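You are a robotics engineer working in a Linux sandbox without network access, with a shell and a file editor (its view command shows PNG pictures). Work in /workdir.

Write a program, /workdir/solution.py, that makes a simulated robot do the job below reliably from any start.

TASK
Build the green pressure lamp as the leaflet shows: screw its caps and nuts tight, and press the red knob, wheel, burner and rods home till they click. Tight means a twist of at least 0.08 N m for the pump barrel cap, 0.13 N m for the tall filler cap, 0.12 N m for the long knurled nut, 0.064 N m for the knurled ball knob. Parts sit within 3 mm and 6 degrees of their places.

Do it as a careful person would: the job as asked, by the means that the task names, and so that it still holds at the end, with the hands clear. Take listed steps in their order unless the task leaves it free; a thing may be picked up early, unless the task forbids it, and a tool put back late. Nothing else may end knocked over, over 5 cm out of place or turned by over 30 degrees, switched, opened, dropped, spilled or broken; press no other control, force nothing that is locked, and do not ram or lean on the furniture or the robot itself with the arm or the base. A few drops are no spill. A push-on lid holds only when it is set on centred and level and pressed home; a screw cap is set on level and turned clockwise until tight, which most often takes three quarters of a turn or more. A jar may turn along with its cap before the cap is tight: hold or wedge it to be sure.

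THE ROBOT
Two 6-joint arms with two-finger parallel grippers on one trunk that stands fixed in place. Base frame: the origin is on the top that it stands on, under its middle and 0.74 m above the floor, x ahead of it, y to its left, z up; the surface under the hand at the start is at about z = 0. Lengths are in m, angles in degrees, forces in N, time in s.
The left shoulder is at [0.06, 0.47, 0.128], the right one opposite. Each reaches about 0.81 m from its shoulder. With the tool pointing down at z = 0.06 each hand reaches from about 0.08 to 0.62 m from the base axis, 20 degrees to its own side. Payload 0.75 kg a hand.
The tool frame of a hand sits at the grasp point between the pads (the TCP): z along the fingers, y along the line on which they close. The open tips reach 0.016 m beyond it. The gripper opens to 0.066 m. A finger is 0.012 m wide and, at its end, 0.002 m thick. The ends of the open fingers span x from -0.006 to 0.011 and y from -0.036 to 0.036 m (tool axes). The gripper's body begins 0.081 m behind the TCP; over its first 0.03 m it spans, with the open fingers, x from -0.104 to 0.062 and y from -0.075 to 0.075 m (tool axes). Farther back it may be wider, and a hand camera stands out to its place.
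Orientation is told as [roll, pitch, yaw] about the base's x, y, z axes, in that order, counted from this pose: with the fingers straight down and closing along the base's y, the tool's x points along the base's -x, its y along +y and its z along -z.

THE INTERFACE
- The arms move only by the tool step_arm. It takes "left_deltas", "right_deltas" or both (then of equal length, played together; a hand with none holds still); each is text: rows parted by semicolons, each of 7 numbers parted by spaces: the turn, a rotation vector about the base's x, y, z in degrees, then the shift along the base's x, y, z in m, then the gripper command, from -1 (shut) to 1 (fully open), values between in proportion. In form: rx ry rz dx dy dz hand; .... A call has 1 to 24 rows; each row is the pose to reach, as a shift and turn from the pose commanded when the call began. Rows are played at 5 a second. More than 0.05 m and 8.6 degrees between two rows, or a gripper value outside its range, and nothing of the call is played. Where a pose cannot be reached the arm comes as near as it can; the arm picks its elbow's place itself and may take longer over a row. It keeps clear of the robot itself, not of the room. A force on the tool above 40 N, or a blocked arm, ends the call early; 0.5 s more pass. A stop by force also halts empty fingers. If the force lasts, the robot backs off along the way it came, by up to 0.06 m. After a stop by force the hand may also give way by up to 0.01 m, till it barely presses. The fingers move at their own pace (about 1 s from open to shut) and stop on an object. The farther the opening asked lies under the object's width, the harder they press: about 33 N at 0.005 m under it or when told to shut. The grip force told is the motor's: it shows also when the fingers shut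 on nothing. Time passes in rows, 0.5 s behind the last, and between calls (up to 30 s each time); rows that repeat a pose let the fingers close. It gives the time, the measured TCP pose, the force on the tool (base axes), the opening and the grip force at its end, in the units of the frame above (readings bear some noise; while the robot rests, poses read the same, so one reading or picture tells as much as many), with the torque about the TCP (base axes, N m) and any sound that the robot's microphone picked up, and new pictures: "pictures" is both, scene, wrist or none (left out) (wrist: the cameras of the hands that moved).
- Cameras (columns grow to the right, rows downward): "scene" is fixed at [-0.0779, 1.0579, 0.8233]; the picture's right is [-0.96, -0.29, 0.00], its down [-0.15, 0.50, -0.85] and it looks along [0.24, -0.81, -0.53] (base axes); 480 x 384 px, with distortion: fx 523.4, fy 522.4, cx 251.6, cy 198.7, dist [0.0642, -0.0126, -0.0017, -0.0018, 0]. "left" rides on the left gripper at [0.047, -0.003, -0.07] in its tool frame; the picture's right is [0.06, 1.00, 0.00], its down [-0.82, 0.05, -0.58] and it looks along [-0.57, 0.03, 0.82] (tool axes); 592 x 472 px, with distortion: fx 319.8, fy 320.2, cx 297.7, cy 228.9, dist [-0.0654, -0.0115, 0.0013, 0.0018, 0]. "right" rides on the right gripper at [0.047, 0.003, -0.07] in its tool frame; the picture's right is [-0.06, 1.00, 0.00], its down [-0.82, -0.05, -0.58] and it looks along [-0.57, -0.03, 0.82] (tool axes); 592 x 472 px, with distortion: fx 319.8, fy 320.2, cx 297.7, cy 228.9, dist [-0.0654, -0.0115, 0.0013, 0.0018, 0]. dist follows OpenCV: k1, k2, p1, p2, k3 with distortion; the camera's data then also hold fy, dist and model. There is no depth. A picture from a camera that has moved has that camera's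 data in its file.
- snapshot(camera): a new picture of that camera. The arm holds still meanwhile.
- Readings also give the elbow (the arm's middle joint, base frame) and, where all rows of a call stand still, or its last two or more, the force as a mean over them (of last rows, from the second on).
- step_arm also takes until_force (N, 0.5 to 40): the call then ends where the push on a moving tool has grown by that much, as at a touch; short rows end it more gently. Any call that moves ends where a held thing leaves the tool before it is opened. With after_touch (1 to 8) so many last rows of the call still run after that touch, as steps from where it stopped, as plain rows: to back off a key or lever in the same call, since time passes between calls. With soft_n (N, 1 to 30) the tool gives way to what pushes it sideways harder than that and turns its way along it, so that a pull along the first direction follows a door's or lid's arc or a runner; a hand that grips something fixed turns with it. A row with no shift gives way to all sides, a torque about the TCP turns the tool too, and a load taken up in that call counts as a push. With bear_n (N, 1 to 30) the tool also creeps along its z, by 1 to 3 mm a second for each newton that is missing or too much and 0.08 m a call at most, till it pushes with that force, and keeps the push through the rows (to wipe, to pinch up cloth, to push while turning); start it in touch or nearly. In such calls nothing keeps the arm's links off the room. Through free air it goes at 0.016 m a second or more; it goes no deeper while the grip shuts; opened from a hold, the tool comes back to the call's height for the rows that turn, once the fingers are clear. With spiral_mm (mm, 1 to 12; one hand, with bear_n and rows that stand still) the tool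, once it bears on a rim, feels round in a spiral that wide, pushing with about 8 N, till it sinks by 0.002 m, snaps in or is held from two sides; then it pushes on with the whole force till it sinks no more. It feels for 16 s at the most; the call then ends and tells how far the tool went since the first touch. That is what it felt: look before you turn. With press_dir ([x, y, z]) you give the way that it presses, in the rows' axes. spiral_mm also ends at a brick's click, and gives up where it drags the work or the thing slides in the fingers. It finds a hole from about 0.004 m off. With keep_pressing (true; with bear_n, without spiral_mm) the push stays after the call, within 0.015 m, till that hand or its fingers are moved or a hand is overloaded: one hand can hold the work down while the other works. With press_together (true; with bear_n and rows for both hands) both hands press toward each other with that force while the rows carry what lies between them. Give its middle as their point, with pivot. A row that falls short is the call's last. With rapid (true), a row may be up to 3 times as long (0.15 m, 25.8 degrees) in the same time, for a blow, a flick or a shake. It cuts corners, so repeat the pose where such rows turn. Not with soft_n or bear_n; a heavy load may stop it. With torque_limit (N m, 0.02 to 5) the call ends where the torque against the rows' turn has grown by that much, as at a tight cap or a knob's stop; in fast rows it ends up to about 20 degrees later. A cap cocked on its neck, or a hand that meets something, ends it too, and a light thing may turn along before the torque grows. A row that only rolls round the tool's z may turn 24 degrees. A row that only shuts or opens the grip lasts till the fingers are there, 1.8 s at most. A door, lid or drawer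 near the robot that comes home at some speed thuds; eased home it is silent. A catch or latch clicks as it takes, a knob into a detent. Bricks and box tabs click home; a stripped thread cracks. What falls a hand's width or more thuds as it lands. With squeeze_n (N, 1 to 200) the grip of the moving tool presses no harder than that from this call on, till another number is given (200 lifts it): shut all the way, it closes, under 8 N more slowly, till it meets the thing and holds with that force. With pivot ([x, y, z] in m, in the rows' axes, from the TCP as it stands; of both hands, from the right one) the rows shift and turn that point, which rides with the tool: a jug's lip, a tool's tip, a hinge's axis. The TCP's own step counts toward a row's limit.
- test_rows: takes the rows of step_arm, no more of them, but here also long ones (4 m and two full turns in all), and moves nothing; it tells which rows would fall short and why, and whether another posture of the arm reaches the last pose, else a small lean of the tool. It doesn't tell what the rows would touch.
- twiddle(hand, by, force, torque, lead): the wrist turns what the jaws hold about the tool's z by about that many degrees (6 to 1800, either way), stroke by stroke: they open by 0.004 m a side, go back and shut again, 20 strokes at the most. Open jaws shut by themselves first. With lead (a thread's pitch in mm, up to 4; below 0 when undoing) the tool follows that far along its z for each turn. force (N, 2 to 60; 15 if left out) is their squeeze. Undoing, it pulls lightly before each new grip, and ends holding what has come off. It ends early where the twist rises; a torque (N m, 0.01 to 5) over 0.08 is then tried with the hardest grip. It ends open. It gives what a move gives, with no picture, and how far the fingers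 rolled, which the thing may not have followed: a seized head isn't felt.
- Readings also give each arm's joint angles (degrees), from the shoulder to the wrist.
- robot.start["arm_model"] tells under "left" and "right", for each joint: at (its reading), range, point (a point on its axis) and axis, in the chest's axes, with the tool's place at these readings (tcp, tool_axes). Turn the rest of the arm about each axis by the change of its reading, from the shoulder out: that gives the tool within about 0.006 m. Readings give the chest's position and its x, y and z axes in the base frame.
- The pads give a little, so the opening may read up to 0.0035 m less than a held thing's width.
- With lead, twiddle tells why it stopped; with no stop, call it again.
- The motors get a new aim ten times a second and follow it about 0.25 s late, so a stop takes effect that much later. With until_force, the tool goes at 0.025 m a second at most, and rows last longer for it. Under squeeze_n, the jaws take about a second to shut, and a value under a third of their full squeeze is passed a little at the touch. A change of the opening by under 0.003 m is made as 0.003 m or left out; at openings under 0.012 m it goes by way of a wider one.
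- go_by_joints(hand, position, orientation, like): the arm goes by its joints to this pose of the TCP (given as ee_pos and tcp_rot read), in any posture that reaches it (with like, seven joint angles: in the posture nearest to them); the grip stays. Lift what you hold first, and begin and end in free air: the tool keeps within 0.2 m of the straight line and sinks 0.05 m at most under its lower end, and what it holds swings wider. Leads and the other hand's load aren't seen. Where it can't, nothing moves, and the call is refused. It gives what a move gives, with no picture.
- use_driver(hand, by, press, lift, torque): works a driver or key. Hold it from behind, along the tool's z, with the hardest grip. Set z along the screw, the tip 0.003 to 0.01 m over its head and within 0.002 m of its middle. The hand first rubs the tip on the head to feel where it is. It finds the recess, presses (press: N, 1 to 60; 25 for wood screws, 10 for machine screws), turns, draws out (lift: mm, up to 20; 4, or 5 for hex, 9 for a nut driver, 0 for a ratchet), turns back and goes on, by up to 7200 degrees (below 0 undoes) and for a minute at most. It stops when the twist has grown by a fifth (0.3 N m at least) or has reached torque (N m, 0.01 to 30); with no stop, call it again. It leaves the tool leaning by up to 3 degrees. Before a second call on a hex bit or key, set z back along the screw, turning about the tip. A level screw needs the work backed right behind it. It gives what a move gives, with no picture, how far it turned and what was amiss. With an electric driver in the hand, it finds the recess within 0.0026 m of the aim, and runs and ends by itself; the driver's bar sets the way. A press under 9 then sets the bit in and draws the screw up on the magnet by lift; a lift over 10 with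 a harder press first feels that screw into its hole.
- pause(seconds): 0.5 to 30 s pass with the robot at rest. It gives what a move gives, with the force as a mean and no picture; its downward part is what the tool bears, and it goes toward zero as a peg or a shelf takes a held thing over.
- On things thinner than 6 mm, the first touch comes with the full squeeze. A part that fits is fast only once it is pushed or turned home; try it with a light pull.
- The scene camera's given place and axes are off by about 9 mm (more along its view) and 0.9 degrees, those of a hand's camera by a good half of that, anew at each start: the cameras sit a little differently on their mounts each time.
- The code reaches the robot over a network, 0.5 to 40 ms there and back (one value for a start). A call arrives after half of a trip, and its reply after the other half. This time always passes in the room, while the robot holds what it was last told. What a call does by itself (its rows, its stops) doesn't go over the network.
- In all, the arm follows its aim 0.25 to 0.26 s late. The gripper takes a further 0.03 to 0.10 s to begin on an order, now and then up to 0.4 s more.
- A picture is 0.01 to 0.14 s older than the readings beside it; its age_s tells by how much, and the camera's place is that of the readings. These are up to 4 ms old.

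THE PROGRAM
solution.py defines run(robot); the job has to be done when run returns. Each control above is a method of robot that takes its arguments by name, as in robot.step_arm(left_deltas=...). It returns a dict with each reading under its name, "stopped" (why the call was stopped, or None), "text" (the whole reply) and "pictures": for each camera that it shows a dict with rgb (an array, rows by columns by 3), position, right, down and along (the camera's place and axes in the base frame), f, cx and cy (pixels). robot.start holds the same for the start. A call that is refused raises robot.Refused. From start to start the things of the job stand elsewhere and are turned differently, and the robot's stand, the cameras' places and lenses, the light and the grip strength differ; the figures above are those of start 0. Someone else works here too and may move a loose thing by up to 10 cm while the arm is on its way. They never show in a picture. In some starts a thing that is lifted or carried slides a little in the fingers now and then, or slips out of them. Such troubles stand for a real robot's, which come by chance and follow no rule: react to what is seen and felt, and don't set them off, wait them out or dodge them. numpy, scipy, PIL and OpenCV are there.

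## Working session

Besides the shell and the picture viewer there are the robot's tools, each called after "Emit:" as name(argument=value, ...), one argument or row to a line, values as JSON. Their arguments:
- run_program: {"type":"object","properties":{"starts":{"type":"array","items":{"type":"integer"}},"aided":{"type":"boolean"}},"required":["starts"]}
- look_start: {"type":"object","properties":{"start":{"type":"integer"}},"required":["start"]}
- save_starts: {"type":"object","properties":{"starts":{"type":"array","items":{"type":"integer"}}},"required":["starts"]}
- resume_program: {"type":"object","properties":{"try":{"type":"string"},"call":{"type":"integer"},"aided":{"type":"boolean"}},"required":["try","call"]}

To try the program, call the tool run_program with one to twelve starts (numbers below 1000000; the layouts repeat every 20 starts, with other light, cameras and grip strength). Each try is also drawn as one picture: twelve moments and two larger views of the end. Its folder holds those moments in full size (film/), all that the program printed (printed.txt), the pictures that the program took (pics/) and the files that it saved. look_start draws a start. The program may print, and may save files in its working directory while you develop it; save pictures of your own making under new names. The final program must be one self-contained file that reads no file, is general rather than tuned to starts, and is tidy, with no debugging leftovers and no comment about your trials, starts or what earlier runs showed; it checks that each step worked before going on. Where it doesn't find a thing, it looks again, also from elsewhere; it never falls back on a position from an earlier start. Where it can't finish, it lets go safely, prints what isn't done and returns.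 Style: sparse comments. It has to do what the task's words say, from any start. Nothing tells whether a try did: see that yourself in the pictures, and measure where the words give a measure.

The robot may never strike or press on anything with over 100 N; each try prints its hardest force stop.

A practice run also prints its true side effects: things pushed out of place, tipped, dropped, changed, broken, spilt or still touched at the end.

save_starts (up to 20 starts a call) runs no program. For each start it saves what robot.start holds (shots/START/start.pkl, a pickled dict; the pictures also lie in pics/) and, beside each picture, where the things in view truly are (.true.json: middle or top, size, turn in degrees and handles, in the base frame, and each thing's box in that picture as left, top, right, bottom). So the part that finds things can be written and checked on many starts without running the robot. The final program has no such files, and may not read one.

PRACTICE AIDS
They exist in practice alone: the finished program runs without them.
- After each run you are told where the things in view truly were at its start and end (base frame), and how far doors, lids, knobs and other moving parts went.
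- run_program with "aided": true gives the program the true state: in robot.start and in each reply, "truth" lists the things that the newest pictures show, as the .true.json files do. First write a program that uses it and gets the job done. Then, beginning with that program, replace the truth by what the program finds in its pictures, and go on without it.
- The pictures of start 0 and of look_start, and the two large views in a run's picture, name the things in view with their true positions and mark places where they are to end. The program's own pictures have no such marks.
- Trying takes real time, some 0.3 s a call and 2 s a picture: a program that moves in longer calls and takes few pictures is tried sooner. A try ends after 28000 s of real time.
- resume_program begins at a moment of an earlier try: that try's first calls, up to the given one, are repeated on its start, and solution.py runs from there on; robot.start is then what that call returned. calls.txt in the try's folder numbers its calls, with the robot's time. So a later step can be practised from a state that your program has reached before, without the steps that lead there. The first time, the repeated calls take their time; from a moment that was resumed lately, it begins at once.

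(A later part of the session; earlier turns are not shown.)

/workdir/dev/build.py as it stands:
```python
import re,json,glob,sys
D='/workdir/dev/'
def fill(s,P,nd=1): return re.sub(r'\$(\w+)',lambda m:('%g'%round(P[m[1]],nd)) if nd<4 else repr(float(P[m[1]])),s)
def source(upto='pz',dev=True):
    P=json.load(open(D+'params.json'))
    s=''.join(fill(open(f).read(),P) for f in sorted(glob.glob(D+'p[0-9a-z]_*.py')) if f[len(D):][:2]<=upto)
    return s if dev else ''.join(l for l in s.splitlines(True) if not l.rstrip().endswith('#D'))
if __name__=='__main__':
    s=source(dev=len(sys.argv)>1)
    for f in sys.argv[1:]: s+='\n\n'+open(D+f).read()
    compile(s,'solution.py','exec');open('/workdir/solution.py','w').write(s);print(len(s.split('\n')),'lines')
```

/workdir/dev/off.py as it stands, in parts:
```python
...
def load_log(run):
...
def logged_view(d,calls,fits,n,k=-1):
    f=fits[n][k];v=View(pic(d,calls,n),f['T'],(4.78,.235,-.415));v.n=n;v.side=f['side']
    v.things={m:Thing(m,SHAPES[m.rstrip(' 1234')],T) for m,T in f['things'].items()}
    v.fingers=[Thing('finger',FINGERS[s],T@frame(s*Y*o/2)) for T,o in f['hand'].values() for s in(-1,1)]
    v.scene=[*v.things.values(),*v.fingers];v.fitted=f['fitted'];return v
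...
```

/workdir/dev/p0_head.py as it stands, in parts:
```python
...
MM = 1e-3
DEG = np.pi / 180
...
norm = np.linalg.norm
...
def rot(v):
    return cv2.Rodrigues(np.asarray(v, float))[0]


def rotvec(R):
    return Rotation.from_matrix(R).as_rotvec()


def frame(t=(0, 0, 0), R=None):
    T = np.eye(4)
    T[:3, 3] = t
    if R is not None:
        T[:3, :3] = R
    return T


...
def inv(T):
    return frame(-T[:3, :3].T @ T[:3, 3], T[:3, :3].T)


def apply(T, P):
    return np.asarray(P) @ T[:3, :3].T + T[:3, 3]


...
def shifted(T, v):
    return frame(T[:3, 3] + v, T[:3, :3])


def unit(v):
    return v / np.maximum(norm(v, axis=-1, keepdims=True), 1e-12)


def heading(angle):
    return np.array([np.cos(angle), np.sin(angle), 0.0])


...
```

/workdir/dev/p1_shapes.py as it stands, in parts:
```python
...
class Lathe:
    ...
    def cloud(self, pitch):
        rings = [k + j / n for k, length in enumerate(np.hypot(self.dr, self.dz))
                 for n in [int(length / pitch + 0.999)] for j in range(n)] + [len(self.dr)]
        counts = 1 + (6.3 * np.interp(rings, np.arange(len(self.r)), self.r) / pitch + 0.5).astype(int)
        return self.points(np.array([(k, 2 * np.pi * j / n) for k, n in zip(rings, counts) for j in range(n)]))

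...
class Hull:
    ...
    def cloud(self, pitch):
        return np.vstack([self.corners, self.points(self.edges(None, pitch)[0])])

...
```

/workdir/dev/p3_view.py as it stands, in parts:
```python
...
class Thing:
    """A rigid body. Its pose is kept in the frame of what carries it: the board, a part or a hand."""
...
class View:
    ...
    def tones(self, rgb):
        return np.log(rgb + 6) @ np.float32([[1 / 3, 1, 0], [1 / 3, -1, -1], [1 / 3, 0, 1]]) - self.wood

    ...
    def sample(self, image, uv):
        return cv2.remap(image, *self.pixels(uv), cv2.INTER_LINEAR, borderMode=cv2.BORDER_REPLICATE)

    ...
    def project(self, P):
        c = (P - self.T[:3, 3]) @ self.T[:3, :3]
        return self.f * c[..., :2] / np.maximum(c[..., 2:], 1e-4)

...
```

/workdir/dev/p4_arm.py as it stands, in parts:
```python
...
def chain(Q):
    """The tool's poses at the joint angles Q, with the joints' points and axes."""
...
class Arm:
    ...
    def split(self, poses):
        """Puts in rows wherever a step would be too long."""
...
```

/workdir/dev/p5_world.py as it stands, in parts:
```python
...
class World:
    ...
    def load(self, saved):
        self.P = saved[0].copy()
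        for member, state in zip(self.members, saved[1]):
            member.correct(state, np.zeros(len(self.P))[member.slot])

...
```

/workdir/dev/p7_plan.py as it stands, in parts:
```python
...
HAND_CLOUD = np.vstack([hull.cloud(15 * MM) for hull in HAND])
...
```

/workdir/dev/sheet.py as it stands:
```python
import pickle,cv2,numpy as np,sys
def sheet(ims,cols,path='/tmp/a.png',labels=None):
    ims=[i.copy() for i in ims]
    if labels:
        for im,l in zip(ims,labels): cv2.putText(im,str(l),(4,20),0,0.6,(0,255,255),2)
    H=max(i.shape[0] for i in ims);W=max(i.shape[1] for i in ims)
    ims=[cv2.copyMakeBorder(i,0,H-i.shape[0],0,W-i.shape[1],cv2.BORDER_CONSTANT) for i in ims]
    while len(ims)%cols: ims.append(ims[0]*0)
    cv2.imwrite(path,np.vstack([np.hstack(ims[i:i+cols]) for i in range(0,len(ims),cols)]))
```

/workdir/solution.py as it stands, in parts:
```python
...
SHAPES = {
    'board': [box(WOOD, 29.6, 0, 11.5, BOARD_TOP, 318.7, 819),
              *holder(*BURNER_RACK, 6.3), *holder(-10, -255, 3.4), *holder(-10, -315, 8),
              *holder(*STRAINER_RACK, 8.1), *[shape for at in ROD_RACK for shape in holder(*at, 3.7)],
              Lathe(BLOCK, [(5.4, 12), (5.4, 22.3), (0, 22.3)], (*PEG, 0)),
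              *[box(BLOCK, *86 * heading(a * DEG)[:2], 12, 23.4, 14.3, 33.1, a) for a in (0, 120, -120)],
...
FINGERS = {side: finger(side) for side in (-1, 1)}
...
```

View /tmp/a.png

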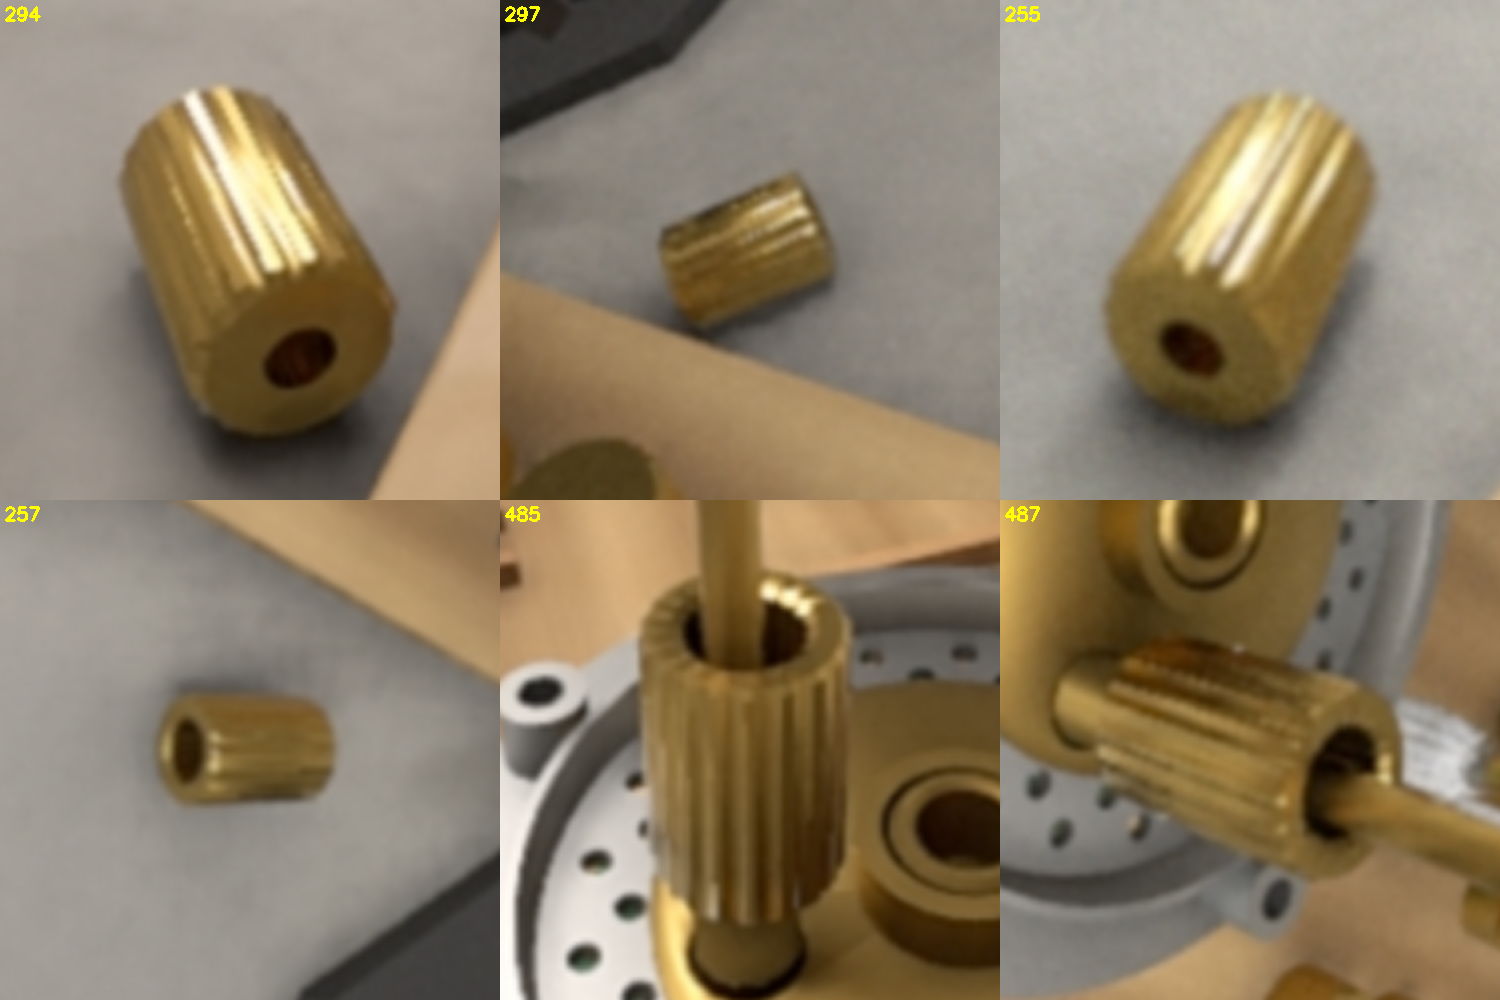

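```bash
cd /workdir/dev; cat > /tmp/v.py <<'E'
from off import *
import re
for run in sorted(glob.glob('/workdir/runs/013_start*')):
    r=os.path.basename(run)
    L=[l for l in open(run+'/out.txt') if 'inspect nut' in l]
    if not L: continue
    d,calls,fits=load_log(r)
    for l in L:
        n=int(l.split('/')[0]); p=np.array(re.findall(r'\((.*)\)',l)[0].replace('|',' ').split(),float)
        T=frame(p[:3]*MM,rot(p[3:]*DEG)); nut=Thing('nut',SHAPES['nut'],T)
        print(r[-2:],l.strip()[:60],end=' :: ')
        for m in [k for k in range(n-8,n+1) if k in fits][-2:]:
            v=logged_view(d,calls,fits,m); eye=v.T[:3,3]
            for h in (0,.03):
                face=unit(eye-apply(T,h*Z))@T[:3,2]*(1 if h else -1)
                if face>0.1:
                    o=[]
                    for rad in (1.5,4.7,8.2):
                        P=apply(T,[rad*MM*heading(a)+h*Z for a in np.arange(12)*np.pi/6])
                        o.append(np.median(v.tones(v.sample(v.rgb,v.project(P)[None])[0])[:,0]))
                    print(m,'top' if h else 'bot','%.2f'%face,'d%.2f'%norm(eye-T[:3,3]),np.array(o),end=' ')
        print()
E
OMP_NUM_THREADS=1 PYTHONPATH=$PYTHONPATH:. python /tmp/v.py
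```

```text
32 234/256   inspect nut [0.19 0.19] [-0.11  0.49] (-143.1 -89. :: 232 top 0.64 d0.15 [-0.37 -0.36 -0.36] 234 bot 0.33 d0.25 [0.04 0.05 0.06] 
32 246/281   inspect nut [0.65 0.57] [1.47 0.05] (-114.0 -99.2  :: 244 top 0.67 d0.20 [-2.18 -0.72 -0.73] 246 bot 0.46 d0.24 [-1.58 -1.34 -0.39] 
34 231/239   inspect nut [0.55 0.6 ] [0.39 0.87] (-176.6 -176.7 :: 229 top 0.74 d0.16 [-2.22 -0.75 -0.74] 231 bot 0.24 d0.25 [-0.66 -0.45 -0.08] 
34 458/498   inspect nut [0.54 0.47] [ 1.73 -0.7 ] (-30.5 -1.4  :: 456 top 0.66 d0.16 [-1.09  0.59  0.65] 458 top 0.86 d0.26 [-0.95 -0.28 -0.13] 
35 241/254   inspect nut [0.66 0.59] [0.94 0.33] (-183.5 -205.6 :: 239 top 0.70 d0.21 [-2.47 -0.83 -0.86] 
36 242/257   inspect nut [0.45 0.52] [-0.32  1.43] (-153.2 -138 :: 239 bot 0.55 d0.15 [-2.35 -2.22 -0.48] 242 top 0.40 d0.16 [-1.59 -0.49 -0.35] 
37 297/339   inspect nut [0.56 0.61] [0.92 0.26] (-142.2 -271.2 :: 294 bot 0.68 d0.13 [-2.23 -1.06 -1.04] 297 top 0.12 d0.26 [-0.35 -0.31 -0.19] 
37 487/524   inspect nut [0.52 0.56] [0.04 1.16] (-24.9 1.0 170 :: 485 bot 0.59 d0.13 [-1.24 -1.69 -0.72] 487 bot 0.61 d0.14 [-1.42 -2.07 -0.59] 
37 577/611   inspect nut [0.24 0.23] [-0.6  1.1] (-85.6 153.7 2 :: 575 top 0.81 d0.17 [-0.79 -0.79 -0.73] 577 top 0.39 d0.16 [-0.69 -0.7  -0.65] 
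38 240/256   inspect nut [0.73 0.68] [ 2.04 -0.19] (-178.2 -290 :: 237 top 0.69 d0.28 [-1.84 -0.51 -0.49] 240 top 0.69 d0.28 [-1.85 -0.42 -0.38] 
39 226/247   inspect nut [0.5  0.53] [0.41 0.96] (-171.8 -278.6 :: 223 top 0.64 d0.15 [-2.07 -0.85 -0.84] 226 bot 0.55 d0.20 [-1.98 -1.32 -0.29] 
39 236/262   inspect nut [0.67 0.61] [1.21 0.14] (-173.3 -281.1 :: 233 bot 0.55 d0.20 [-1.9  -1.24 -0.31] 236 bot 0.56 d0.20 [-1.79 -1.36 -0.29] 
39 247/287   inspect nut [0.53 0.39] [ 1.2  -0.04] (-171.9 -279 :: 244 top 0.69 d0.15 [-2.11 -0.84 -0.82] 247 bot 0.49 d0.19 [-1.87 -1.43 -0.33] 
39 257/316   inspect nut [0.57 0.59] [0.66 0.67] (-160.9 -306.7 :: 255 bot 0.75 d0.13 [-1.24 -0.93 -0.78] 257 top 0.42 d0.27 [-1.4  -0.93 -0.29] 
47 508/1067   inspect nut [0.51 0.54] [-0.09  1.71] (-186.0 -12 :: 506 top 0.70 d0.16 [-2.1  -0.69 -0.71] 508 bot 0.85 d0.25 [-1.6  -1.47 -0.31] 
47 725/1335   inspect nut [0.43 0.36] [ 1.57 -0.78] (-28.9 1.6  :: 722 top 0.57 d0.16 [-1.    0.53  0.54] 725 top 0.91 d0.28 [-0.58 -0.56 -0.46] 
47 963/1573   inspect nut [0.44 0.38] [ 1.4  -0.64] (-29.2 2.4  :: 961 top 0.76 d0.17 [-1.03  0.11  0.15] 963 top 0.56 d0.16 [-1.    0.56  0.61] 
47 1054/1660   inspect nut [0.25 0.22] [ 1.12 -0.63] (-30.6 1.0 :: 1052 top 0.56 d0.16 [-0.08 -0.5  -0.57] 1054 top 0.62 d0.16 [ 0.54  0.19 -0.33] 
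```

```bash
cd /workdir/dev; cat tw.py; python tw.py "29:pump cap" "29:filler cap" "31:filler cap" 35:nut 36:nut 38:nut | cut -c1-260
```

```text
import sys,re,subprocess
for a in sys.argv[1:]:
    st,n=a.split(':');L=subprocess.run(['/tmp/seg',st,n],capture_output=True,text=True).stdout.split('\n');o=[];cur=[]
    for l in L:
        if '   turn ' in l:
            m=re.search(r'turn (\w+) (\S+) (\S+) .*twist (\S+)',l)
            if float(m[2])!=0: cur.append(('!%.0f:'%float(m[3]) if m[1]=='False' else '')+'%d'%round(100*float(m[4])))
        if ' stroke ' in l:
            z=re.search(r'\(\S+ \S+ (\S+)\|',l)[1];y=re.search(r'tank \((\S+) (\S+) (\S+)\|\S+ \S+ (\S+)\)',l);o.append(' '.join(cur)+' z'+z+('T' if 'True' in l else '')+' y%.0f'%float(y[4]));cur=[]
        if 'TROUBLE' in l: o.append(l.split('TROUBLE')[1])
        if ' hold ' in l: pass
        if 'RESULT' in l: o.append(l.split('RESULT')[1][:70])
    print(a,' | '.join(o))
29:pump cap 5 4 z71.3 y-0 | 5 3 z70.6 y-2 | 3 4 z69.7 y-3 | 2 8 z69.1 y-5 | 5 6 6 4 z68.3 y-4 | 4 2 7 5 z67.6 y-4 | !20:-14 1 15 14 18 13 19 16 18 16 21 19 19 z67.7T y-6 |  pump cap True 190s (0.0 -58.4 67.8|-1.0 -0.7 -59.2) []
29:filler cap 4 8 z73.5 y-6 | 0 4 z73.0 y-7 | 7 1 z72.3 y-7 | 3 8 z71.3 y-7 | 5 4 z70.3 y-7 | 5 6 2 9 z69.7 y-7 | !5:-16 8 16 15 19 22 22 24 29 z69.3T y-7 |  filler cap True 179s (-0.2 59.1 69.4|3.1 0.3 -15.5) []
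31:filler cap 5 2 z73.1 y-17 | 5 4 z72.5 y-18 | 8 4 z71.8 y-18 | 9 6 z71.0 y-18 | 4 4 z70.1 y-20 | 5 3 5 6 z69.3 y-20 | !8:-18 2 18 24 21 18 18 20 21 15 20 23 21 z69.1T y-24 |  filler cap True 207s (0.0 58.1 69.1|1.0 0.7 16.6) []
35:nut 4 3 z119.3 y-1 | 1 3 z118.9 y-1 | 2 7 z118.5 y-0 | 4 5 z117.9 y-1 | 4 5 z117.0 y-1 | 1 8 z116.4 y-1 | 2 6 7 4 z115.9 y-1 | 5 7 4 6 z115.4 y-1 | !37:-16 2 16 16 18 18 21 19 18 19 21 18 20 z114.7T y-2 |  nut True 263s (-26.1 0.5 114.4|1.6 -0.1 -56.8) []
36:nut 6 3 z119.9 y1 | 2 4 z119.3 y1 | 4 1 z118.9 y1 | 3 8 z118.6 y1 | 1 3 z117.9 y1 | 4 -1 z117.4 y2 | 6 4 z116.8 y2 | 8 2 0 5 z116.0 y2 | 5 !81:-16 14 16 19 23 25 24 25 23 28 z116.1T y2 |  nut True 277s (-27.0 0.4 115.5|1.1 -0.6 -35.2) []
38:nut 1 2 z118.5 y-1 | 3 5 z118.5 y-1 | 4 3 z118.0 y-1 | 5 0 z117.4 y-1 | 7 4 z116.6 y-1 | 2 5 9 7 z116.4 y0 | 3 0 3 3 z115.8 y-0 | 4 6 3 15 z115.7 y0 | !30:-8 9 16 22 17 24 21 21 22 26 21 25 21 z114.5T y-1 |  nut True 268s (-26.9 0.4 114.6|0.7 0.6 -79.4) []
```

```bash
cd /workdir; ls runs/013_start29 | head -30; cat runs/013_start29/printed.txt | head; python -c "
import json,glob
f=sorted(glob.glob('shots/9/pics/*.true.json'))[0];j=json.load(open(f))
print(j.keys())
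for t in j['things'][:30]: print({k:v for k,v in t.items() if k!='box'})
" | cut -c1-260
```

```text
calls.txt
ck_282.6.pkl
ck_340.9.pkl
ck_35.1.pkl
ck_384.2.pkl
ck_448.0.pkl
ck_626.8.pkl
ck_93.1.pkl
film
film.png
log.pkl
out.txt
pics
printed.txt
solution.py
solution.py:1028: RuntimeWarning: invalid value encountered in multiply
  ground = np.r_[(grid + level[:, None] * Z)[top < 0.06], (grid + top[:, None] * Z)[(top > 0.06) & fallen]]
dict_keys(['time_s', 'things'])
{'name': 'leather-cupped plunger', 'centre': [0.3, -0.345, 0.045], 'size': [0.015, 0.015, 0.066], 'yaw': -90.0, 'tilt': 0, 'foot_top_z': [0.012, 0.078]}
{'name': 'fuel strainer', 'centre': [0.236, -0.368, 0.023], 'size': [0.021, 0.021, 0.021], 'yaw': 166.0, 'tilt': 0, 'foot_top_z': [0.012, 0.033]}
{'name': 'perforated collar', 'centre': [0.255, 0.125, 0.035], 'size': [0.081, 0.081, 0.046], 'yaw': -90.0, 'tilt': 0, 'foot_top_z': [0.012, 0.058]}
{'name': 'burner plate', 'centre': [0.42, 0.145, 0.029], 'size': [0.134, 0.134, 0.013], 'yaw': -90.0, 'tilt': 0, 'foot_top_z': [0.022, 0.035]}
{'name': 'brass heat baffle', 'centre': [0.255, 0.232, 0.027], 'size': [0.074, 0.074, 0.01], 'yaw': -90.0, 'tilt': 0, 'foot_top_z': [0.022, 0.033]}
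{'name': 'straight generator', 'centre': [0.3, -0.285, 0.057], 'size': [0.01, 0.01, 0.082], 'yaw': -90.0, 'tilt': 0, 'foot_top_z': [0.016, 0.098]}
{'name': 'clean glass globe', 'centre': [0.4, -0.204, 0.062], 'size': [0.098, 0.098, 0.1], 'yaw': 178.0, 'tilt': 0, 'foot_top_z': [0.012, 0.112]}
{'name': 'frame top ring', 'centre': [0.42, 0.3, 0.027], 'size': [0.134, 0.134, 0.01], 'yaw': -90.0, 'tilt': 0, 'foot_top_z': [0.022, 0.032]}
{'name': 'green enamel hood', 'centre': [0.463, -0.368, 0.039], 'size': [0.131, 0.131, 0.053], 'yaw': 67.0, 'tilt': 0, 'foot_top_z': [0.012, 0.065]}
{'name': 'pump barrel cap', 'centre': [0.225, -0.313, 0.019], 'size': [0.029, 0.029, 0.014], 'yaw': -90.0, 'tilt': 0, 'foot_top_z': [0.012, 0.026]}
{'name': 'red pump knob', 'centre': [0.266, -0.31, 0.02], 'size': [0.021, 0.021, 0.015], 'yaw': 107.0, 'tilt': 0, 'foot_top_z': [0.012, 0.027]}
{'name': 'tall filler cap', 'centre': [0.343, -0.3, 0.023], 'size': [0.031, 0.031, 0.021], 'yaw': -153.0, 'tilt': 0, 'foot_top_z': [0.012, 0.033]}
{'name': 'black valve handwheel', 'centre': [0.225, -0.415, 0.019], 'size': [0.03, 0.03, 0.013], 'yaw': -90.0, 'tilt': 0, 'foot_top_z': [0.012, 0.025]}
{'name': 'long knurled nut', 'centre': [0.132, -0.097, 0.011], 'size': [0.021, 0.021, 0.03], 'yaw': 46.0, 'tilt': 90, 'foot_top_z': [0.0, 0.021]}
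{'name': 'twin-mantle burner', 'centre': [0.283, -0.215, 0.032], 'size': [0.075, 0.046, 0.158], 'yaw': -115.0, 'tilt': 72, 'foot_top_z': [-0.031, 0.095]}
{'name': 'frame rod', 'centre': [0.215, 0.31, 0.059], 'size': [0.01, 0.01, 0.094], 'yaw': -90.0, 'tilt': 0, 'foot_top_z': [0.012, 0.106]}
```

```bash
cd /workdir/dev; for s in 32 38 34 35 36; do /tmp/seg $s "rod 2" | grep -E "plan|down|TROUBLE|RESULT" | cut -c1-150 | head -12; done; cat > /tmp/v.py <<'E'
from off import *
for run in ('013_start32','013_start38'):
    d,calls,fits=load_log(run)
    import subprocess
    L=subprocess.run(['/tmp/seg',run[-2:],'rod 2'],capture_output=True,text=True).stdout.split('\n')
    for l in L:
        if '  down ' in l:
            n=int(l.split('/')[0]); m=min(k for k in fits if k>n); f=fits[m][-1]
            T=f['hand']['left'][0]; dz=f['things']['rod 2'][2,3]-float(l.split('(')[1].split('|')[0].split()[2])*MM
            print(n,m,apply(inv(shifted(T,-dz*Z)),apply(f['things']['burner'],Z*.1567))/MM, 'globe' )
E
OMP_NUM_THREADS=1 PYTHONPATH=$PYTHONPATH:. python /tmp/v.py
```

```text
651/735   plan rod 2 left to tank (-42.0 -42.0 114.0|0.0 0.0 0.0) cost 6.9 = 0.5 + 6.3 lean -20 turn 30>120 [-71.  32.  49.   4.  78. 163.] total 6.9
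688/777    down (-42.8 -44.7 130.1|-0.9 0.3 91.6) short 4.0 [  3.3 -12.7  12.3]
702/787    down (-42.9 -44.9 129.9|0.5 -0.7 91.6) short 3.8 [-2.2  1.5 14.1]
716/798    down (-42.6 -45.3 130.9|1.6 -0.7 91.7) short 4.8 [-0.3  1.5 20. ]
725/805    down (-41.9 -45.0 130.6|2.3 -1.6 91.1) short 4.5 [ 1.6 -5.5 12.1]
732/810    down (-42.5 -46.5 130.8|2.9 -1.7 90.7) short 4.7 [ 2.4 -7.6 16. ]
741/816    down (-42.3 -46.7 129.6|3.8 -2.0 91.1) short 3.5 [ 1.  -3.6 10.5]
745/818 TROUBLE the rod 2 does not go on
747/820   plan rod 2 left to board (4.0 385.0 12.0|0.0 0.0 0.0) cost 0.9 = 0.0 + 0.9 lean -170 turn 0>30 [ -8.  -5. 126. -24.  67. -60.] total 9.0
    bring(arm, grip, plan.place, falls)
    watch(arm.other, part, stages, plan.grasp, grip.width, postures)
668/728   plan rod 2 left to tank (-42.0 -42.0 114.0|0.0 0.0 0.0) cost 5.9 = 0.5 + 5.4 lean 20 turn 240>300 [-69.  32.  49.  -1.  80.  -8.] total 5.9
703/764    down (-44.8 -43.3 131.6|-0.5 0.3 58.2) short 5.4 [  4.  -13.1  10.3]
716/774    down (-44.7 -43.3 130.9|0.4 -0.4 58.3) short 4.8 [-3.7  4.4 12.1]
726/782    down (-43.5 -45.5 128.3|1.6 -0.0 58.0) short 2.1 [  4.1 -11.6  13.7]
735/794   plan rod 2 right to tank (-42.0 -42.0 114.0|0.0 0.0 0.0) cost 2.1 = 0.9 + 1.2 lean 20 turn 30>60 [64.  4. 90. -5. 66.  1.] total 2.1
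750/814 TROUBLE the rod 2 is not between the fingers
758/823   plan rod 2 right to tank (-42.0 -42.0 114.0|0.0 0.0 0.0) cost 1.9 = 0.9 + 1.1 lean 20 turn 30>105 [ 57.   8.  85.  12.  74. -54.] total 1.9
770/840 TROUBLE the rod 2 is not between the fingers
779/853   plan rod 2 right to tank (-42.0 -42.0 114.0|0.0 0.0 0.0) cost 1.9 = 0.9 + 1.1 lean 20 turn 30>105 [ 57.   8.  85.  12.  74. -54.] total 1.9
817/885    down (-45.1 -41.1 134.7|1.4 -2.1 73.6) short 8.6 [ 4.8  6.9 12.7]
828/893    down (-44.6 -40.9 132.6|-0.5 0.4 73.7) short 6.5 [-3.9 -5.7  9.4]
837/898    down (-44.9 -40.7 132.5|0.6 0.9 74.0) short 6.3 [ 4.1  6.9 10.1]
715/734   plan rod 2 left to tank (-42.0 42.0 114.0|0.0 0.0 0.0) cost 2.5 = 0.8 + 1.7 lean 30 turn 240>285 [-62.  22.  69.  -7.  58.  15.] total 5.7
755/772    down (-44.8 38.7 126.0|-2.0 0.1 45.3) short -0.2 [ 5.3 -8.9  8.6]
764/781   plan rod 2 right to tank (-42.0 -42.0 114.0|0.0 0.0 0.0) cost 2.0 = 1.1 + 1.0 lean 20 turn 0>60 [53.  0. 96.  2. 63. -8.] total 2.0
798/810    down (-42.1 -44.2 126.1|-0.8 0.3 60.4) short -0.0 [ 3.4  5.5 14. ]
829/840 RESULT rod 2 True 105s (-41.4 -42.8 113.0|0.6 -0.1 60.3) ['heard: snap']
588/640   plan rod 2 left to tank (-42.0 -42.0 114.0|0.0 0.0 0.0) cost 6.6 = 0.6 + 6.0 lean 20 turn 240>300 [-72.  33.  48.   6.  79. -10.] total 6.6
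627/680    down (-43.3 -39.9 129.1|-0.6 -0.5 57.8) short 3.0 [  4.8 -13.9  11.6]
639/688    down (-43.3 -40.2 129.7|1.4 -0.2 58.0) short 3.6 [-0.4 -5.6 15. ]
648/695    down (-42.4 -41.5 127.6|2.7 -0.7 57.6) short 1.5 [  4.1 -10.6  13.6]
681/727 RESULT rod 2 True 88s (-42.1 -42.4 113.1|0.2 -0.0 60.3) ['heard: snap']
626/655   plan rod 2 left to tank (-42.0 -42.0 114.0|0.0 0.0 0.0) cost 8.7 = 0.5 + 8.1 lean 20 turn 240>300 [-70.  36.  42.   6.  84. -11.] total 8.7
667/698    down (-39.6 -47.0 129.9|-1.0 0.3 61.2) short 3.8 [  3.8 -10.1  14.9]
673/702    down (-39.5 -48.1 129.9|0.4 0.4 61.3) short 3.8 [ 1.5 -7.6 13.6]
689/714    down (-40.0 -47.1 127.5|2.8 -1.0 61.4) short 1.4 [ 1.1 -1.4 11.9]
721/746 RESULT rod 2 True 91s (-41.4 -42.7 115.9|-0.4 -0.1 59.5) ['heard: snap']
688 691 [ 17.41 -56.78 -72.58] globe
702 705 [ 13.42 -59.41 -73.2 ] globe
716 719 [ 10.04 -58.23 -73.57] globe
725 728 [  8.92 -59.12 -74.13] globe
732 735 [  5.89 -60.59 -74.28] globe
741 744 [  5.94 -60.86 -75.07] globe
703 706 [ -9.77  56.59 -74.68] globe
716 719 [ -6.97  58.27 -74.76] globe
726 730 [ -3.24  56.71 -36.78] globe
817 820 [-75.59  27.97  70.4 ] globe
828 831 [-76.09  28.16  70.11] globe
837 840 [-76.88  28.39  69.81] globe
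845 848 [-74.71  28.54  72.22] globe
855 858 [-74.25  28.69  72.36] globe
863 866 [-74.17  28.86  72.51] globeTraceback (most recent call last):
  File "/tmp/v.py", line 8, in <module>
    n=int(l.split('/')[0]); m=min(k for k in fits if k>n); f=fits[m][-1]
                              ~~~^^^^^^^^^^^^^^^^^^^^^^^^
ValueError: min() iterable argument is empty
```

```bash
cd /workdir/dev; cat > /tmp/v.py <<'E'
from off import *
def dist(q,op=.066):
    T,pts,ax=chain(q); P=np.vstack([HAND_CLOUD]+[h.cloud(.01)+s*Y*op/2 for s in(-1,1) for h in FINGERS[s]]);W=apply(T,P)
    col=np.linspace(-.11*Z,0*Z,12); up=np.linspace(0*Z,rot(Z*q[0])@rot(Y*q[1])@(0.3*Z),20)
    a=norm(W[:,None]-col,axis=2);b=norm(W[:,None]-up,axis=2)
    return 'col %.3f %s k%d up %.3f'%(a.min(),P[a.min(1).argmin()]/MM,a.min(0).argmin(),b.min())
for q in ([13.6,-25.2,156.2,37.9,63.7,-111.7],[11.5,-26.2,155.0,37.5,66.0,-118.5],[12.9,-28.8,158.1,38.6,62.5,-36.7],[13.0,-20.8,152.4,34.3,66.6,-21.3]): print(dist(np.array(q)*DEG))
for run in sorted(glob.glob('/workdir/runs/013_start*')):
    d,calls,fits=load_log(os.path.basename(run))
    o=sorted((dist(np.array(r['right_joint angles'])[[0,1,3,4,5,6]]*DEG),n) for n,(a,k,r) in calls.items() if 'right_deltas' in k and r['right_joint angles'][3]>125)
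    print(run[-2:],o[:1])
E
OMP_NUM_THREADS=1 PYTHONPATH=$PYTHONPATH:. python /tmp/v.py; cat t_job.py ed.py build.py
```

```text
col 0.072 [  25.   76. -104.] k11 up 0.072
col 0.073 [ 25.  76. -88.] k11 up 0.073
col 0.080 [ 63. -13. -98.] k11 up 0.080
col 0.098 [ 63. -13. -74.] k11 up 0.098
29 [('col 0.097 [-25.  76. -80.] k10 up 0.098', 353)]
30 [('col 0.074 [ 8.7 32.9 15.3] k11 up 0.068', 661)]
31 [('col 0.106 [ 63.  13. -66.] k10 up 0.106', 366)]
32 [('col 0.256 [ 63. -13. -98.] k11 up 0.251', 287)]
33 [('col 0.163 [ 25. -76. -80.] k10 up 0.163', 413)]
34 [('col 0.131 [  25.   76. -112.] k7 up 0.136', 242)]
35 [('col 0.175 [-25.  76. -80.] k9 up 0.176', 249)]
36 [('col 0.074 [ 8.7 32.9 15.3] k11 up 0.067', 1135)]
37 [('col 0.097 [ 25.  76. -88.] k11 up 0.097', 293)]
38 [('col 0.094 [ 16.67  76.   -80.  ] k11 up 0.094', 238)]
39 [('col 0.072 [  25.   76. -104.] k11 up 0.072', 228)]
47 [('col 0.087 [  8.7 -33.7  15.3] k11 up 0.081', 458)]
from t_plan import *
import off,traceback
G=vars(off);LOUD=[]
def say_(*a):
    s=' '.join(map(str,a))
    if any(k in s for k in('plan','hold','TROUBLE','watch')): LOUD.append(s)
G['say']=say_
B0=frame(np.array([68.6,-194,16.9])*MM,rot(np.array([-46.5,-53.2,-16.7])*DEG));C0=np.array([14,-138,0])*MM
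def full(st,seed=0):
    rb,w=mkworld(st);tr=truth_of(st);o=origin(tr);rnd=np.random.default_rng(st+100*seed)
    for a in w.arms: a.view=View(rb.start['pictures'][a.side],a.camera(),a.wood);a.view.arm=a
    for n,T in HOMES.items(): w.put(n,T,spread(1,1))
    for n in ZONES:
        c=np.array(tr[n]['centre'])-o if n in tr else np.array([-.16,-.04,0]) if n=='ball' else np.array([-.18,-.12,.01])
        if n=='burner':
            if tr[n]['tilt']>10: w.put(n,frame(c*[1,1,0],rot(Z*(tr[n]['yaw']+130)*DEG))@shifted(B0,-C0),spread(1,1))
        elif n=='nut':
            R=rot(Z*rnd.uniform(0,6.3))@rot(Y*90*DEG);c[2]=floor(c)+.0103;w.put(n,frame(c-R@Z*.015,R),spread(1,1))
        else:
            if n=='ball':
                O=np.vstack([apply(t.T,t.cloud) for t in list(w.things.values())[1:]])
                while 1:
                    c=np.r_[rnd.uniform(-.2,-.15),rnd.uniform(-.29,-.02),0]
                    if norm(O[:,:2]-c[:2],axis=1).min()>.035: break
            w.put(n,frame(np.r_[c[:2],floor(c)]),spread(1,1))
    return rb,w
S={}
def look_(arm): arm.view.T=arm.camera();return arm.view
def observe_(arm,part,*a):
    if part is not arm.held and 'T' in S:
        part.local=inv(part.parent.T)@S.pop('T')
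    return True
_move,_press,_screw=move,press,screw
def move_(w,step,plan):
    _rel=G['release']
    def rel(arm,grip,host):
        S['T']=shifted(plan.place.pose(w,arm.held),-step.deeper*Z*(step.falls and plan.place is step.place));_rel(arm,grip,host)
    G['release']=rel
    try:_move(w,step,plan)
    finally:G['release']=_rel
def press_(w,step):
    w.sounds.append('snap');S['T']=shifted(w.things[step.name].T,-step.deeper*Z);_press(w,step)
def screw_(w,step):
    S['n']=0;S['T']=shifted(w.things[step.name].T,-step.deeper*Z);_screw(w,step)
def run_(s,angle,pace):
    s.to(angle,pace);S['n']+=1;return S['n']>1
def inspect_(w,part):
    _p,_d=G['polish'],G['darkness'];G['polish']=lambda *a:(.8,100);G['darkness']=lambda *a:0
    try:_inspect(w,part)
    finally:G['polish'],G['darkness']=_p,_d
_inspect=inspect
_grip=Arm.grip
def grip_(s,o,**k): _grip(s,o or S['width'],**k)
def close_(arm,grip,part): S['width']=max(grip.width,1e-4);arm.grip(0)
G.update(look=look_,observe=observe_,track=lambda *a:True,move=move_,press=press_,screw=screw_,inspect=inspect_,close=close_)
Arm.grip=grip_;Stroke.run=run_;Stroke.nip=lambda *a:True
if __name__=='__main__':
  verbose='-v' in sys.argv
  for st in map(int,[a for a in sys.argv[1:] if a!='-v']):
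    rb,w=full(st%20,st//20);T0=time.process_time()
    for a,y in((w.left,170),(w.right,-250)): aim(a,np.array([0,y,15])*MM,0,65,.3)
    out=[]
    for step in STEPS:
        t0=time.process_time();LOUD.clear();r0=rb.rows
        ok=build_in(w,step)
        P=[s for s in LOUD if 'plan' in s]
        if len(P)>1 or not ok or float(P[0].split('cost ')[1].split()[0])>6: out.append('%s%s[%s]'%(step.name,'' if ok else '!!!',' '.join(s.split(' to ')[0].split()[-1][0]+s.split('cost ')[1].split()[0] for s in P)))
        if verbose or not ok: print(step.name,*LOUD[:12],sep='\n',flush=True)
    for a in w.arms: park(a)
    print('START',st,'%.0fs'%(time.process_time()-T0),' '.join(out),flush=True)
def sub(f,a,b,n=1):
    s=open(f).read(); assert s.count(a)>=1,(f,a); open(f,'w').write(s.replace(a,b) if n==0 else s.replace(a,b,n))
def between(f,a,b,new):
    s=open(f).read(); i=s.index(a); j=s.index(b,i) if b else len(s); open(f,'w').write(s[:i]+new+s[j:])
import re,json,glob,sys
D='/workdir/dev/'
def fill(s,P,nd=1): return re.sub(r'\$(\w+)',lambda m:('%g'%round(P[m[1]],nd)) if nd<4 else repr(float(P[m[1]])),s)
def source(upto='pz',dev=True):
    P=json.load(open(D+'params.json'))
    s=''.join(fill(open(f).read(),P) for f in sorted(glob.glob(D+'p[0-9a-z]_*.py')) if f[len(D):][:2]<=upto)
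    return s if dev else ''.join(l for l in s.splitlines(True) if not l.rstrip().endswith('#D'))
if __name__=='__main__':
    s=source(dev=len(sys.argv)>1)
    for f in sys.argv[1:]: s+='\n\n'+open(D+f).read()
    compile(s,'solution.py','exec');open('/workdir/solution.py','w').write(s);print(len(s.split('\n')),'lines')
```

```bash
cd /workdir/dev; cat > /tmp/v.py <<'E'
from off import *
for s in (29,31,33,34,35,36,38):
    F=sorted(glob.glob(f'/workdir/runs/013_start{s}/ck_*.pkl'),key=lambda f:float(f.split('_')[-1][:-4]))
    N=[l.split('CHECKPOINT ')[1].strip() for l in open(f'/workdir/runs/013_start{s}/out.txt') if 'CHECKPOINT' in l]
    print(s,' '.join('%s:%.0f'%(n[:4],rotvec(pickle.load(open(f,'rb'))['things']['tank'][0][:3,:3])[2]/DEG) for f,n in zip(F,N)))
E
OMP_NUM_THREADS=1 PYTHONPATH=$PYTHONPATH:. python /tmp/v.py;  f() { /tmp/seg $1 "$2" | grep -v "creep"| grep -v "stops so far: .*N$" | grep -v "None stops so far: .$"; }; f 31 wheel | grep -v " fit " | cut -c1-170; f 31 knob | grep -E "press|hold|RESULT" | cut -c1-170
```

```text
29 surv:-0 plun:0 pump:-6 knob:-6 stra:-7 whee:-5 fill:-7
31 surv:-0 plun:-1 pump:-10 knob:-10 stra:-11 whee:-14 fill:-25
33 surv:-0 plun:-0 pump:-6 knob:-9 stra:-9 whee:-9 fill:-7
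34 surv:-0 coll:-0 plat:-0 baff:-0 gene:-0 nut:0 burn:0 rod :0 rod :-0 rod :0 rod :0 glob:0 ring:0 hood:0 ball:-3
35 surv:-0 coll:0 plat:-0 baff:-0 gene:-0 nut:-2 burn:-2 rod :-2 rod :-2 rod :-2 rod :-2 glob:-2 ring:-2 hood:-3 ball:-6
36 surv:-0 coll:-0 plat:0 baff:-0 gene:-0 nut:2 burn:2 rod :2 rod :2 rod :2 rod :1 glob:1 ring:1 hood:-1 ball:-3
38 surv:-0 coll:0 plat:-0 baff:-0 gene:0 nut:-1 burn:-1 rod :-1
362/392   plan wheel right to tank (-58.0 0.0 78.0|0.0 0.0 0.0) cost 1.6 = 0.6 + 1.0 lean -10 turn 30>0 [62. 29. 71. 11. 81. 67.] total 1.6
362/392   watch 52 best 3.13 own 0.07 far 0.25
375/408    at grasp (-0.4 0.3 2.3|0.4 -0.2 0.1)
376/408    gripped opening 28.9 [ 0.2 -1.1  4.5]
379/410    observe wheel True (-100.8 -397.2 48.7|-0.5 0.2 0.2) local (1.9 0.0 16.8|-43.9 163.8 -5.2)
382/416    observe wheel True (-52.9 9.1 114.0|-0.1 -0.8 -41.2) local (1.8 0.0 16.8|-43.6 162.9 -5.7)
387/419    observe wheel True (-53.7 7.1 103.3|-0.2 0.2 -41.2) local (1.7 0.0 16.9|-43.6 162.9 -5.9)
392/421    observe wheel True (-53.6 9.0 101.1|-0.7 -0.4 -41.2) local (1.7 0.1 16.9|-43.6 162.8 -6.0)
395/424    gate 0 (-54.0 8.2 97.6|-1.4 -0.5 -41.2) off [-0.12 -0.19  1.17]
401/428    down (-54.3 8.8 90.2|-2.5 0.7 -40.6) short -0.2 [ -6.5 -11.    9. ]
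406/432    observe wheel True (-54.3 8.7 90.2|-4.7 1.5 -40.6) local (-58.3 0.1 77.8|-4.7 0.9 -29.3)
406/432   hold left cost 1.6 lean 0 turn 210 angle 0 [-67.63  34.01  60.68  -3.82  81.05 121.95]
406/432   hold right cost 1.3 lean 0 turn 210 angle 0 [  66.56   30.76   65.28    2.16   86.37 -107.74]
406/432   watch 51 best 3.02 own 0.02 far 0.25
418/447    at grasp (0.3 -0.2 1.2|-0.0 -0.1 0.1)
419/448    gripped opening 0.0 [0.6 3.7 2.9]
422/450      press 6 [ 0.22 -0.17 -0.08] [ 1.9  3.5 11.4] [ 0.    0.49  0.5  -0.16 -0.26 -0.02] []
423/450      press 9 [ 0.45 -0.36 -0.47] [-2.2 -5.2 11.3] [-0.02  0.83  0.57 -0.24 -0.24 -0.03] []
424/451      press 12 [ 0.56 -0.26 -0.68] [ 1.8  5.8 19. ] [-0.02  1.11  0.82 -0.4  -0.35 -0.03] []
425/452      press 15 [ 0.57 -0.09 -0.9 ] [-2.3 -0.9 21.2] [-0.03  1.45  0.94 -0.51 -0.38 -0.04] []
426/453    >> step_arm None heard: snap
426/453      press 18 [ 0.21 -0.16 -1.76] [ 1.4  6.9 27.9] [-0.09  1.75  1.01 -0.56 -0.45 -0.11] ['heard: snap']
431/455    observe wheel True (-53.5 11.6 89.7|-6.6 4.2 -42.0) local (-58.0 -0.5 77.3|-6.8 3.3 -29.6)
431/455   plan wheel right to tank (-58.0 0.0 78.0|0.0 0.0 0.0) cost 2.2 = 1.3 + 0.9 lean 10 turn 195>165 [ 63.  28.  73.  11.  77. -97.] total 2.2
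431/455   watch 54 best 3.38 own 0.06 far 0.25
445/468    at grasp (0.5 0.4 2.6|0.4 0.8 0.1)
446/469    gripped opening 29.3 [ 0.8  3.8 -0.3]
449/471    observe wheel True (-52.4 13.2 120.4|-6.2 5.1 -42.3) local (2.6 -0.1 17.3|-178.0 -23.2 12.0)
452/473    observe wheel True (-57.7 13.0 111.0|-0.6 2.5 -42.6) local (2.3 -0.2 18.1|178.2 23.3 -9.0)
457/476    observe wheel True (-54.2 11.4 104.4|0.2 1.4 -42.2) local (2.3 -0.2 18.3|178.0 23.2 -6.9)
462/480    observe wheel True (-53.0 13.1 101.4|-0.4 1.3 -42.0) local (2.4 -0.2 18.2|178.1 23.2 -4.7)
466/484    gate 0 (-53.6 12.2 98.3|-1.0 0.0 -42.1) off [-0.16  0.37  1.88]
474/490    down (-54.4 13.5 88.8|-2.2 -0.1 -41.9) short -1.6 [-5.4  8.  11.3]
479/493    observe wheel True (-53.8 14.0 88.6|-1.4 -0.0 -43.8) local (-57.8 2.7 76.2|-1.2 -0.3 -29.7)
479/493 RESULT wheel True 102s (-57.8 2.7 76.2|-1.2 -0.3 -29.7) ['heard: snap']
479/493 CHECKPOINT wheel
291/333   hold left cost 3.7 lean 30 turn 300 angle 0 [-67.1   32.24  66.26  -0.57  49.63   2.71]
291/333   hold right cost 0.5 lean 0 turn 330 angle 0 [57.65 17.67 84.07  0.31 75.26 93.61]
308/347      press 6 [ 0.13  0.16 -0.31] [ 0.2 -0.8 11.9] [-0.02  0.58  0.45  0.01  0.07 -0.04] []
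309/348      press 9 [ 0.11  0.04 -0.41] [-0.6  0.2 13.1] [-0.02  0.88  0.64  0.   -0.05 -0.03] []
310/348      press 12 [-0.08 -0.02 -1.21] [ 2.9  5.8 21.5] [-0.02  1.15  0.7  -0.06  0.08 -0.03] ['heard: snap']
315/351 RESULT knob True 60s (0.1 -57.8 86.4|-1.7 -1.0 -0.1) ['heard: snap']
```

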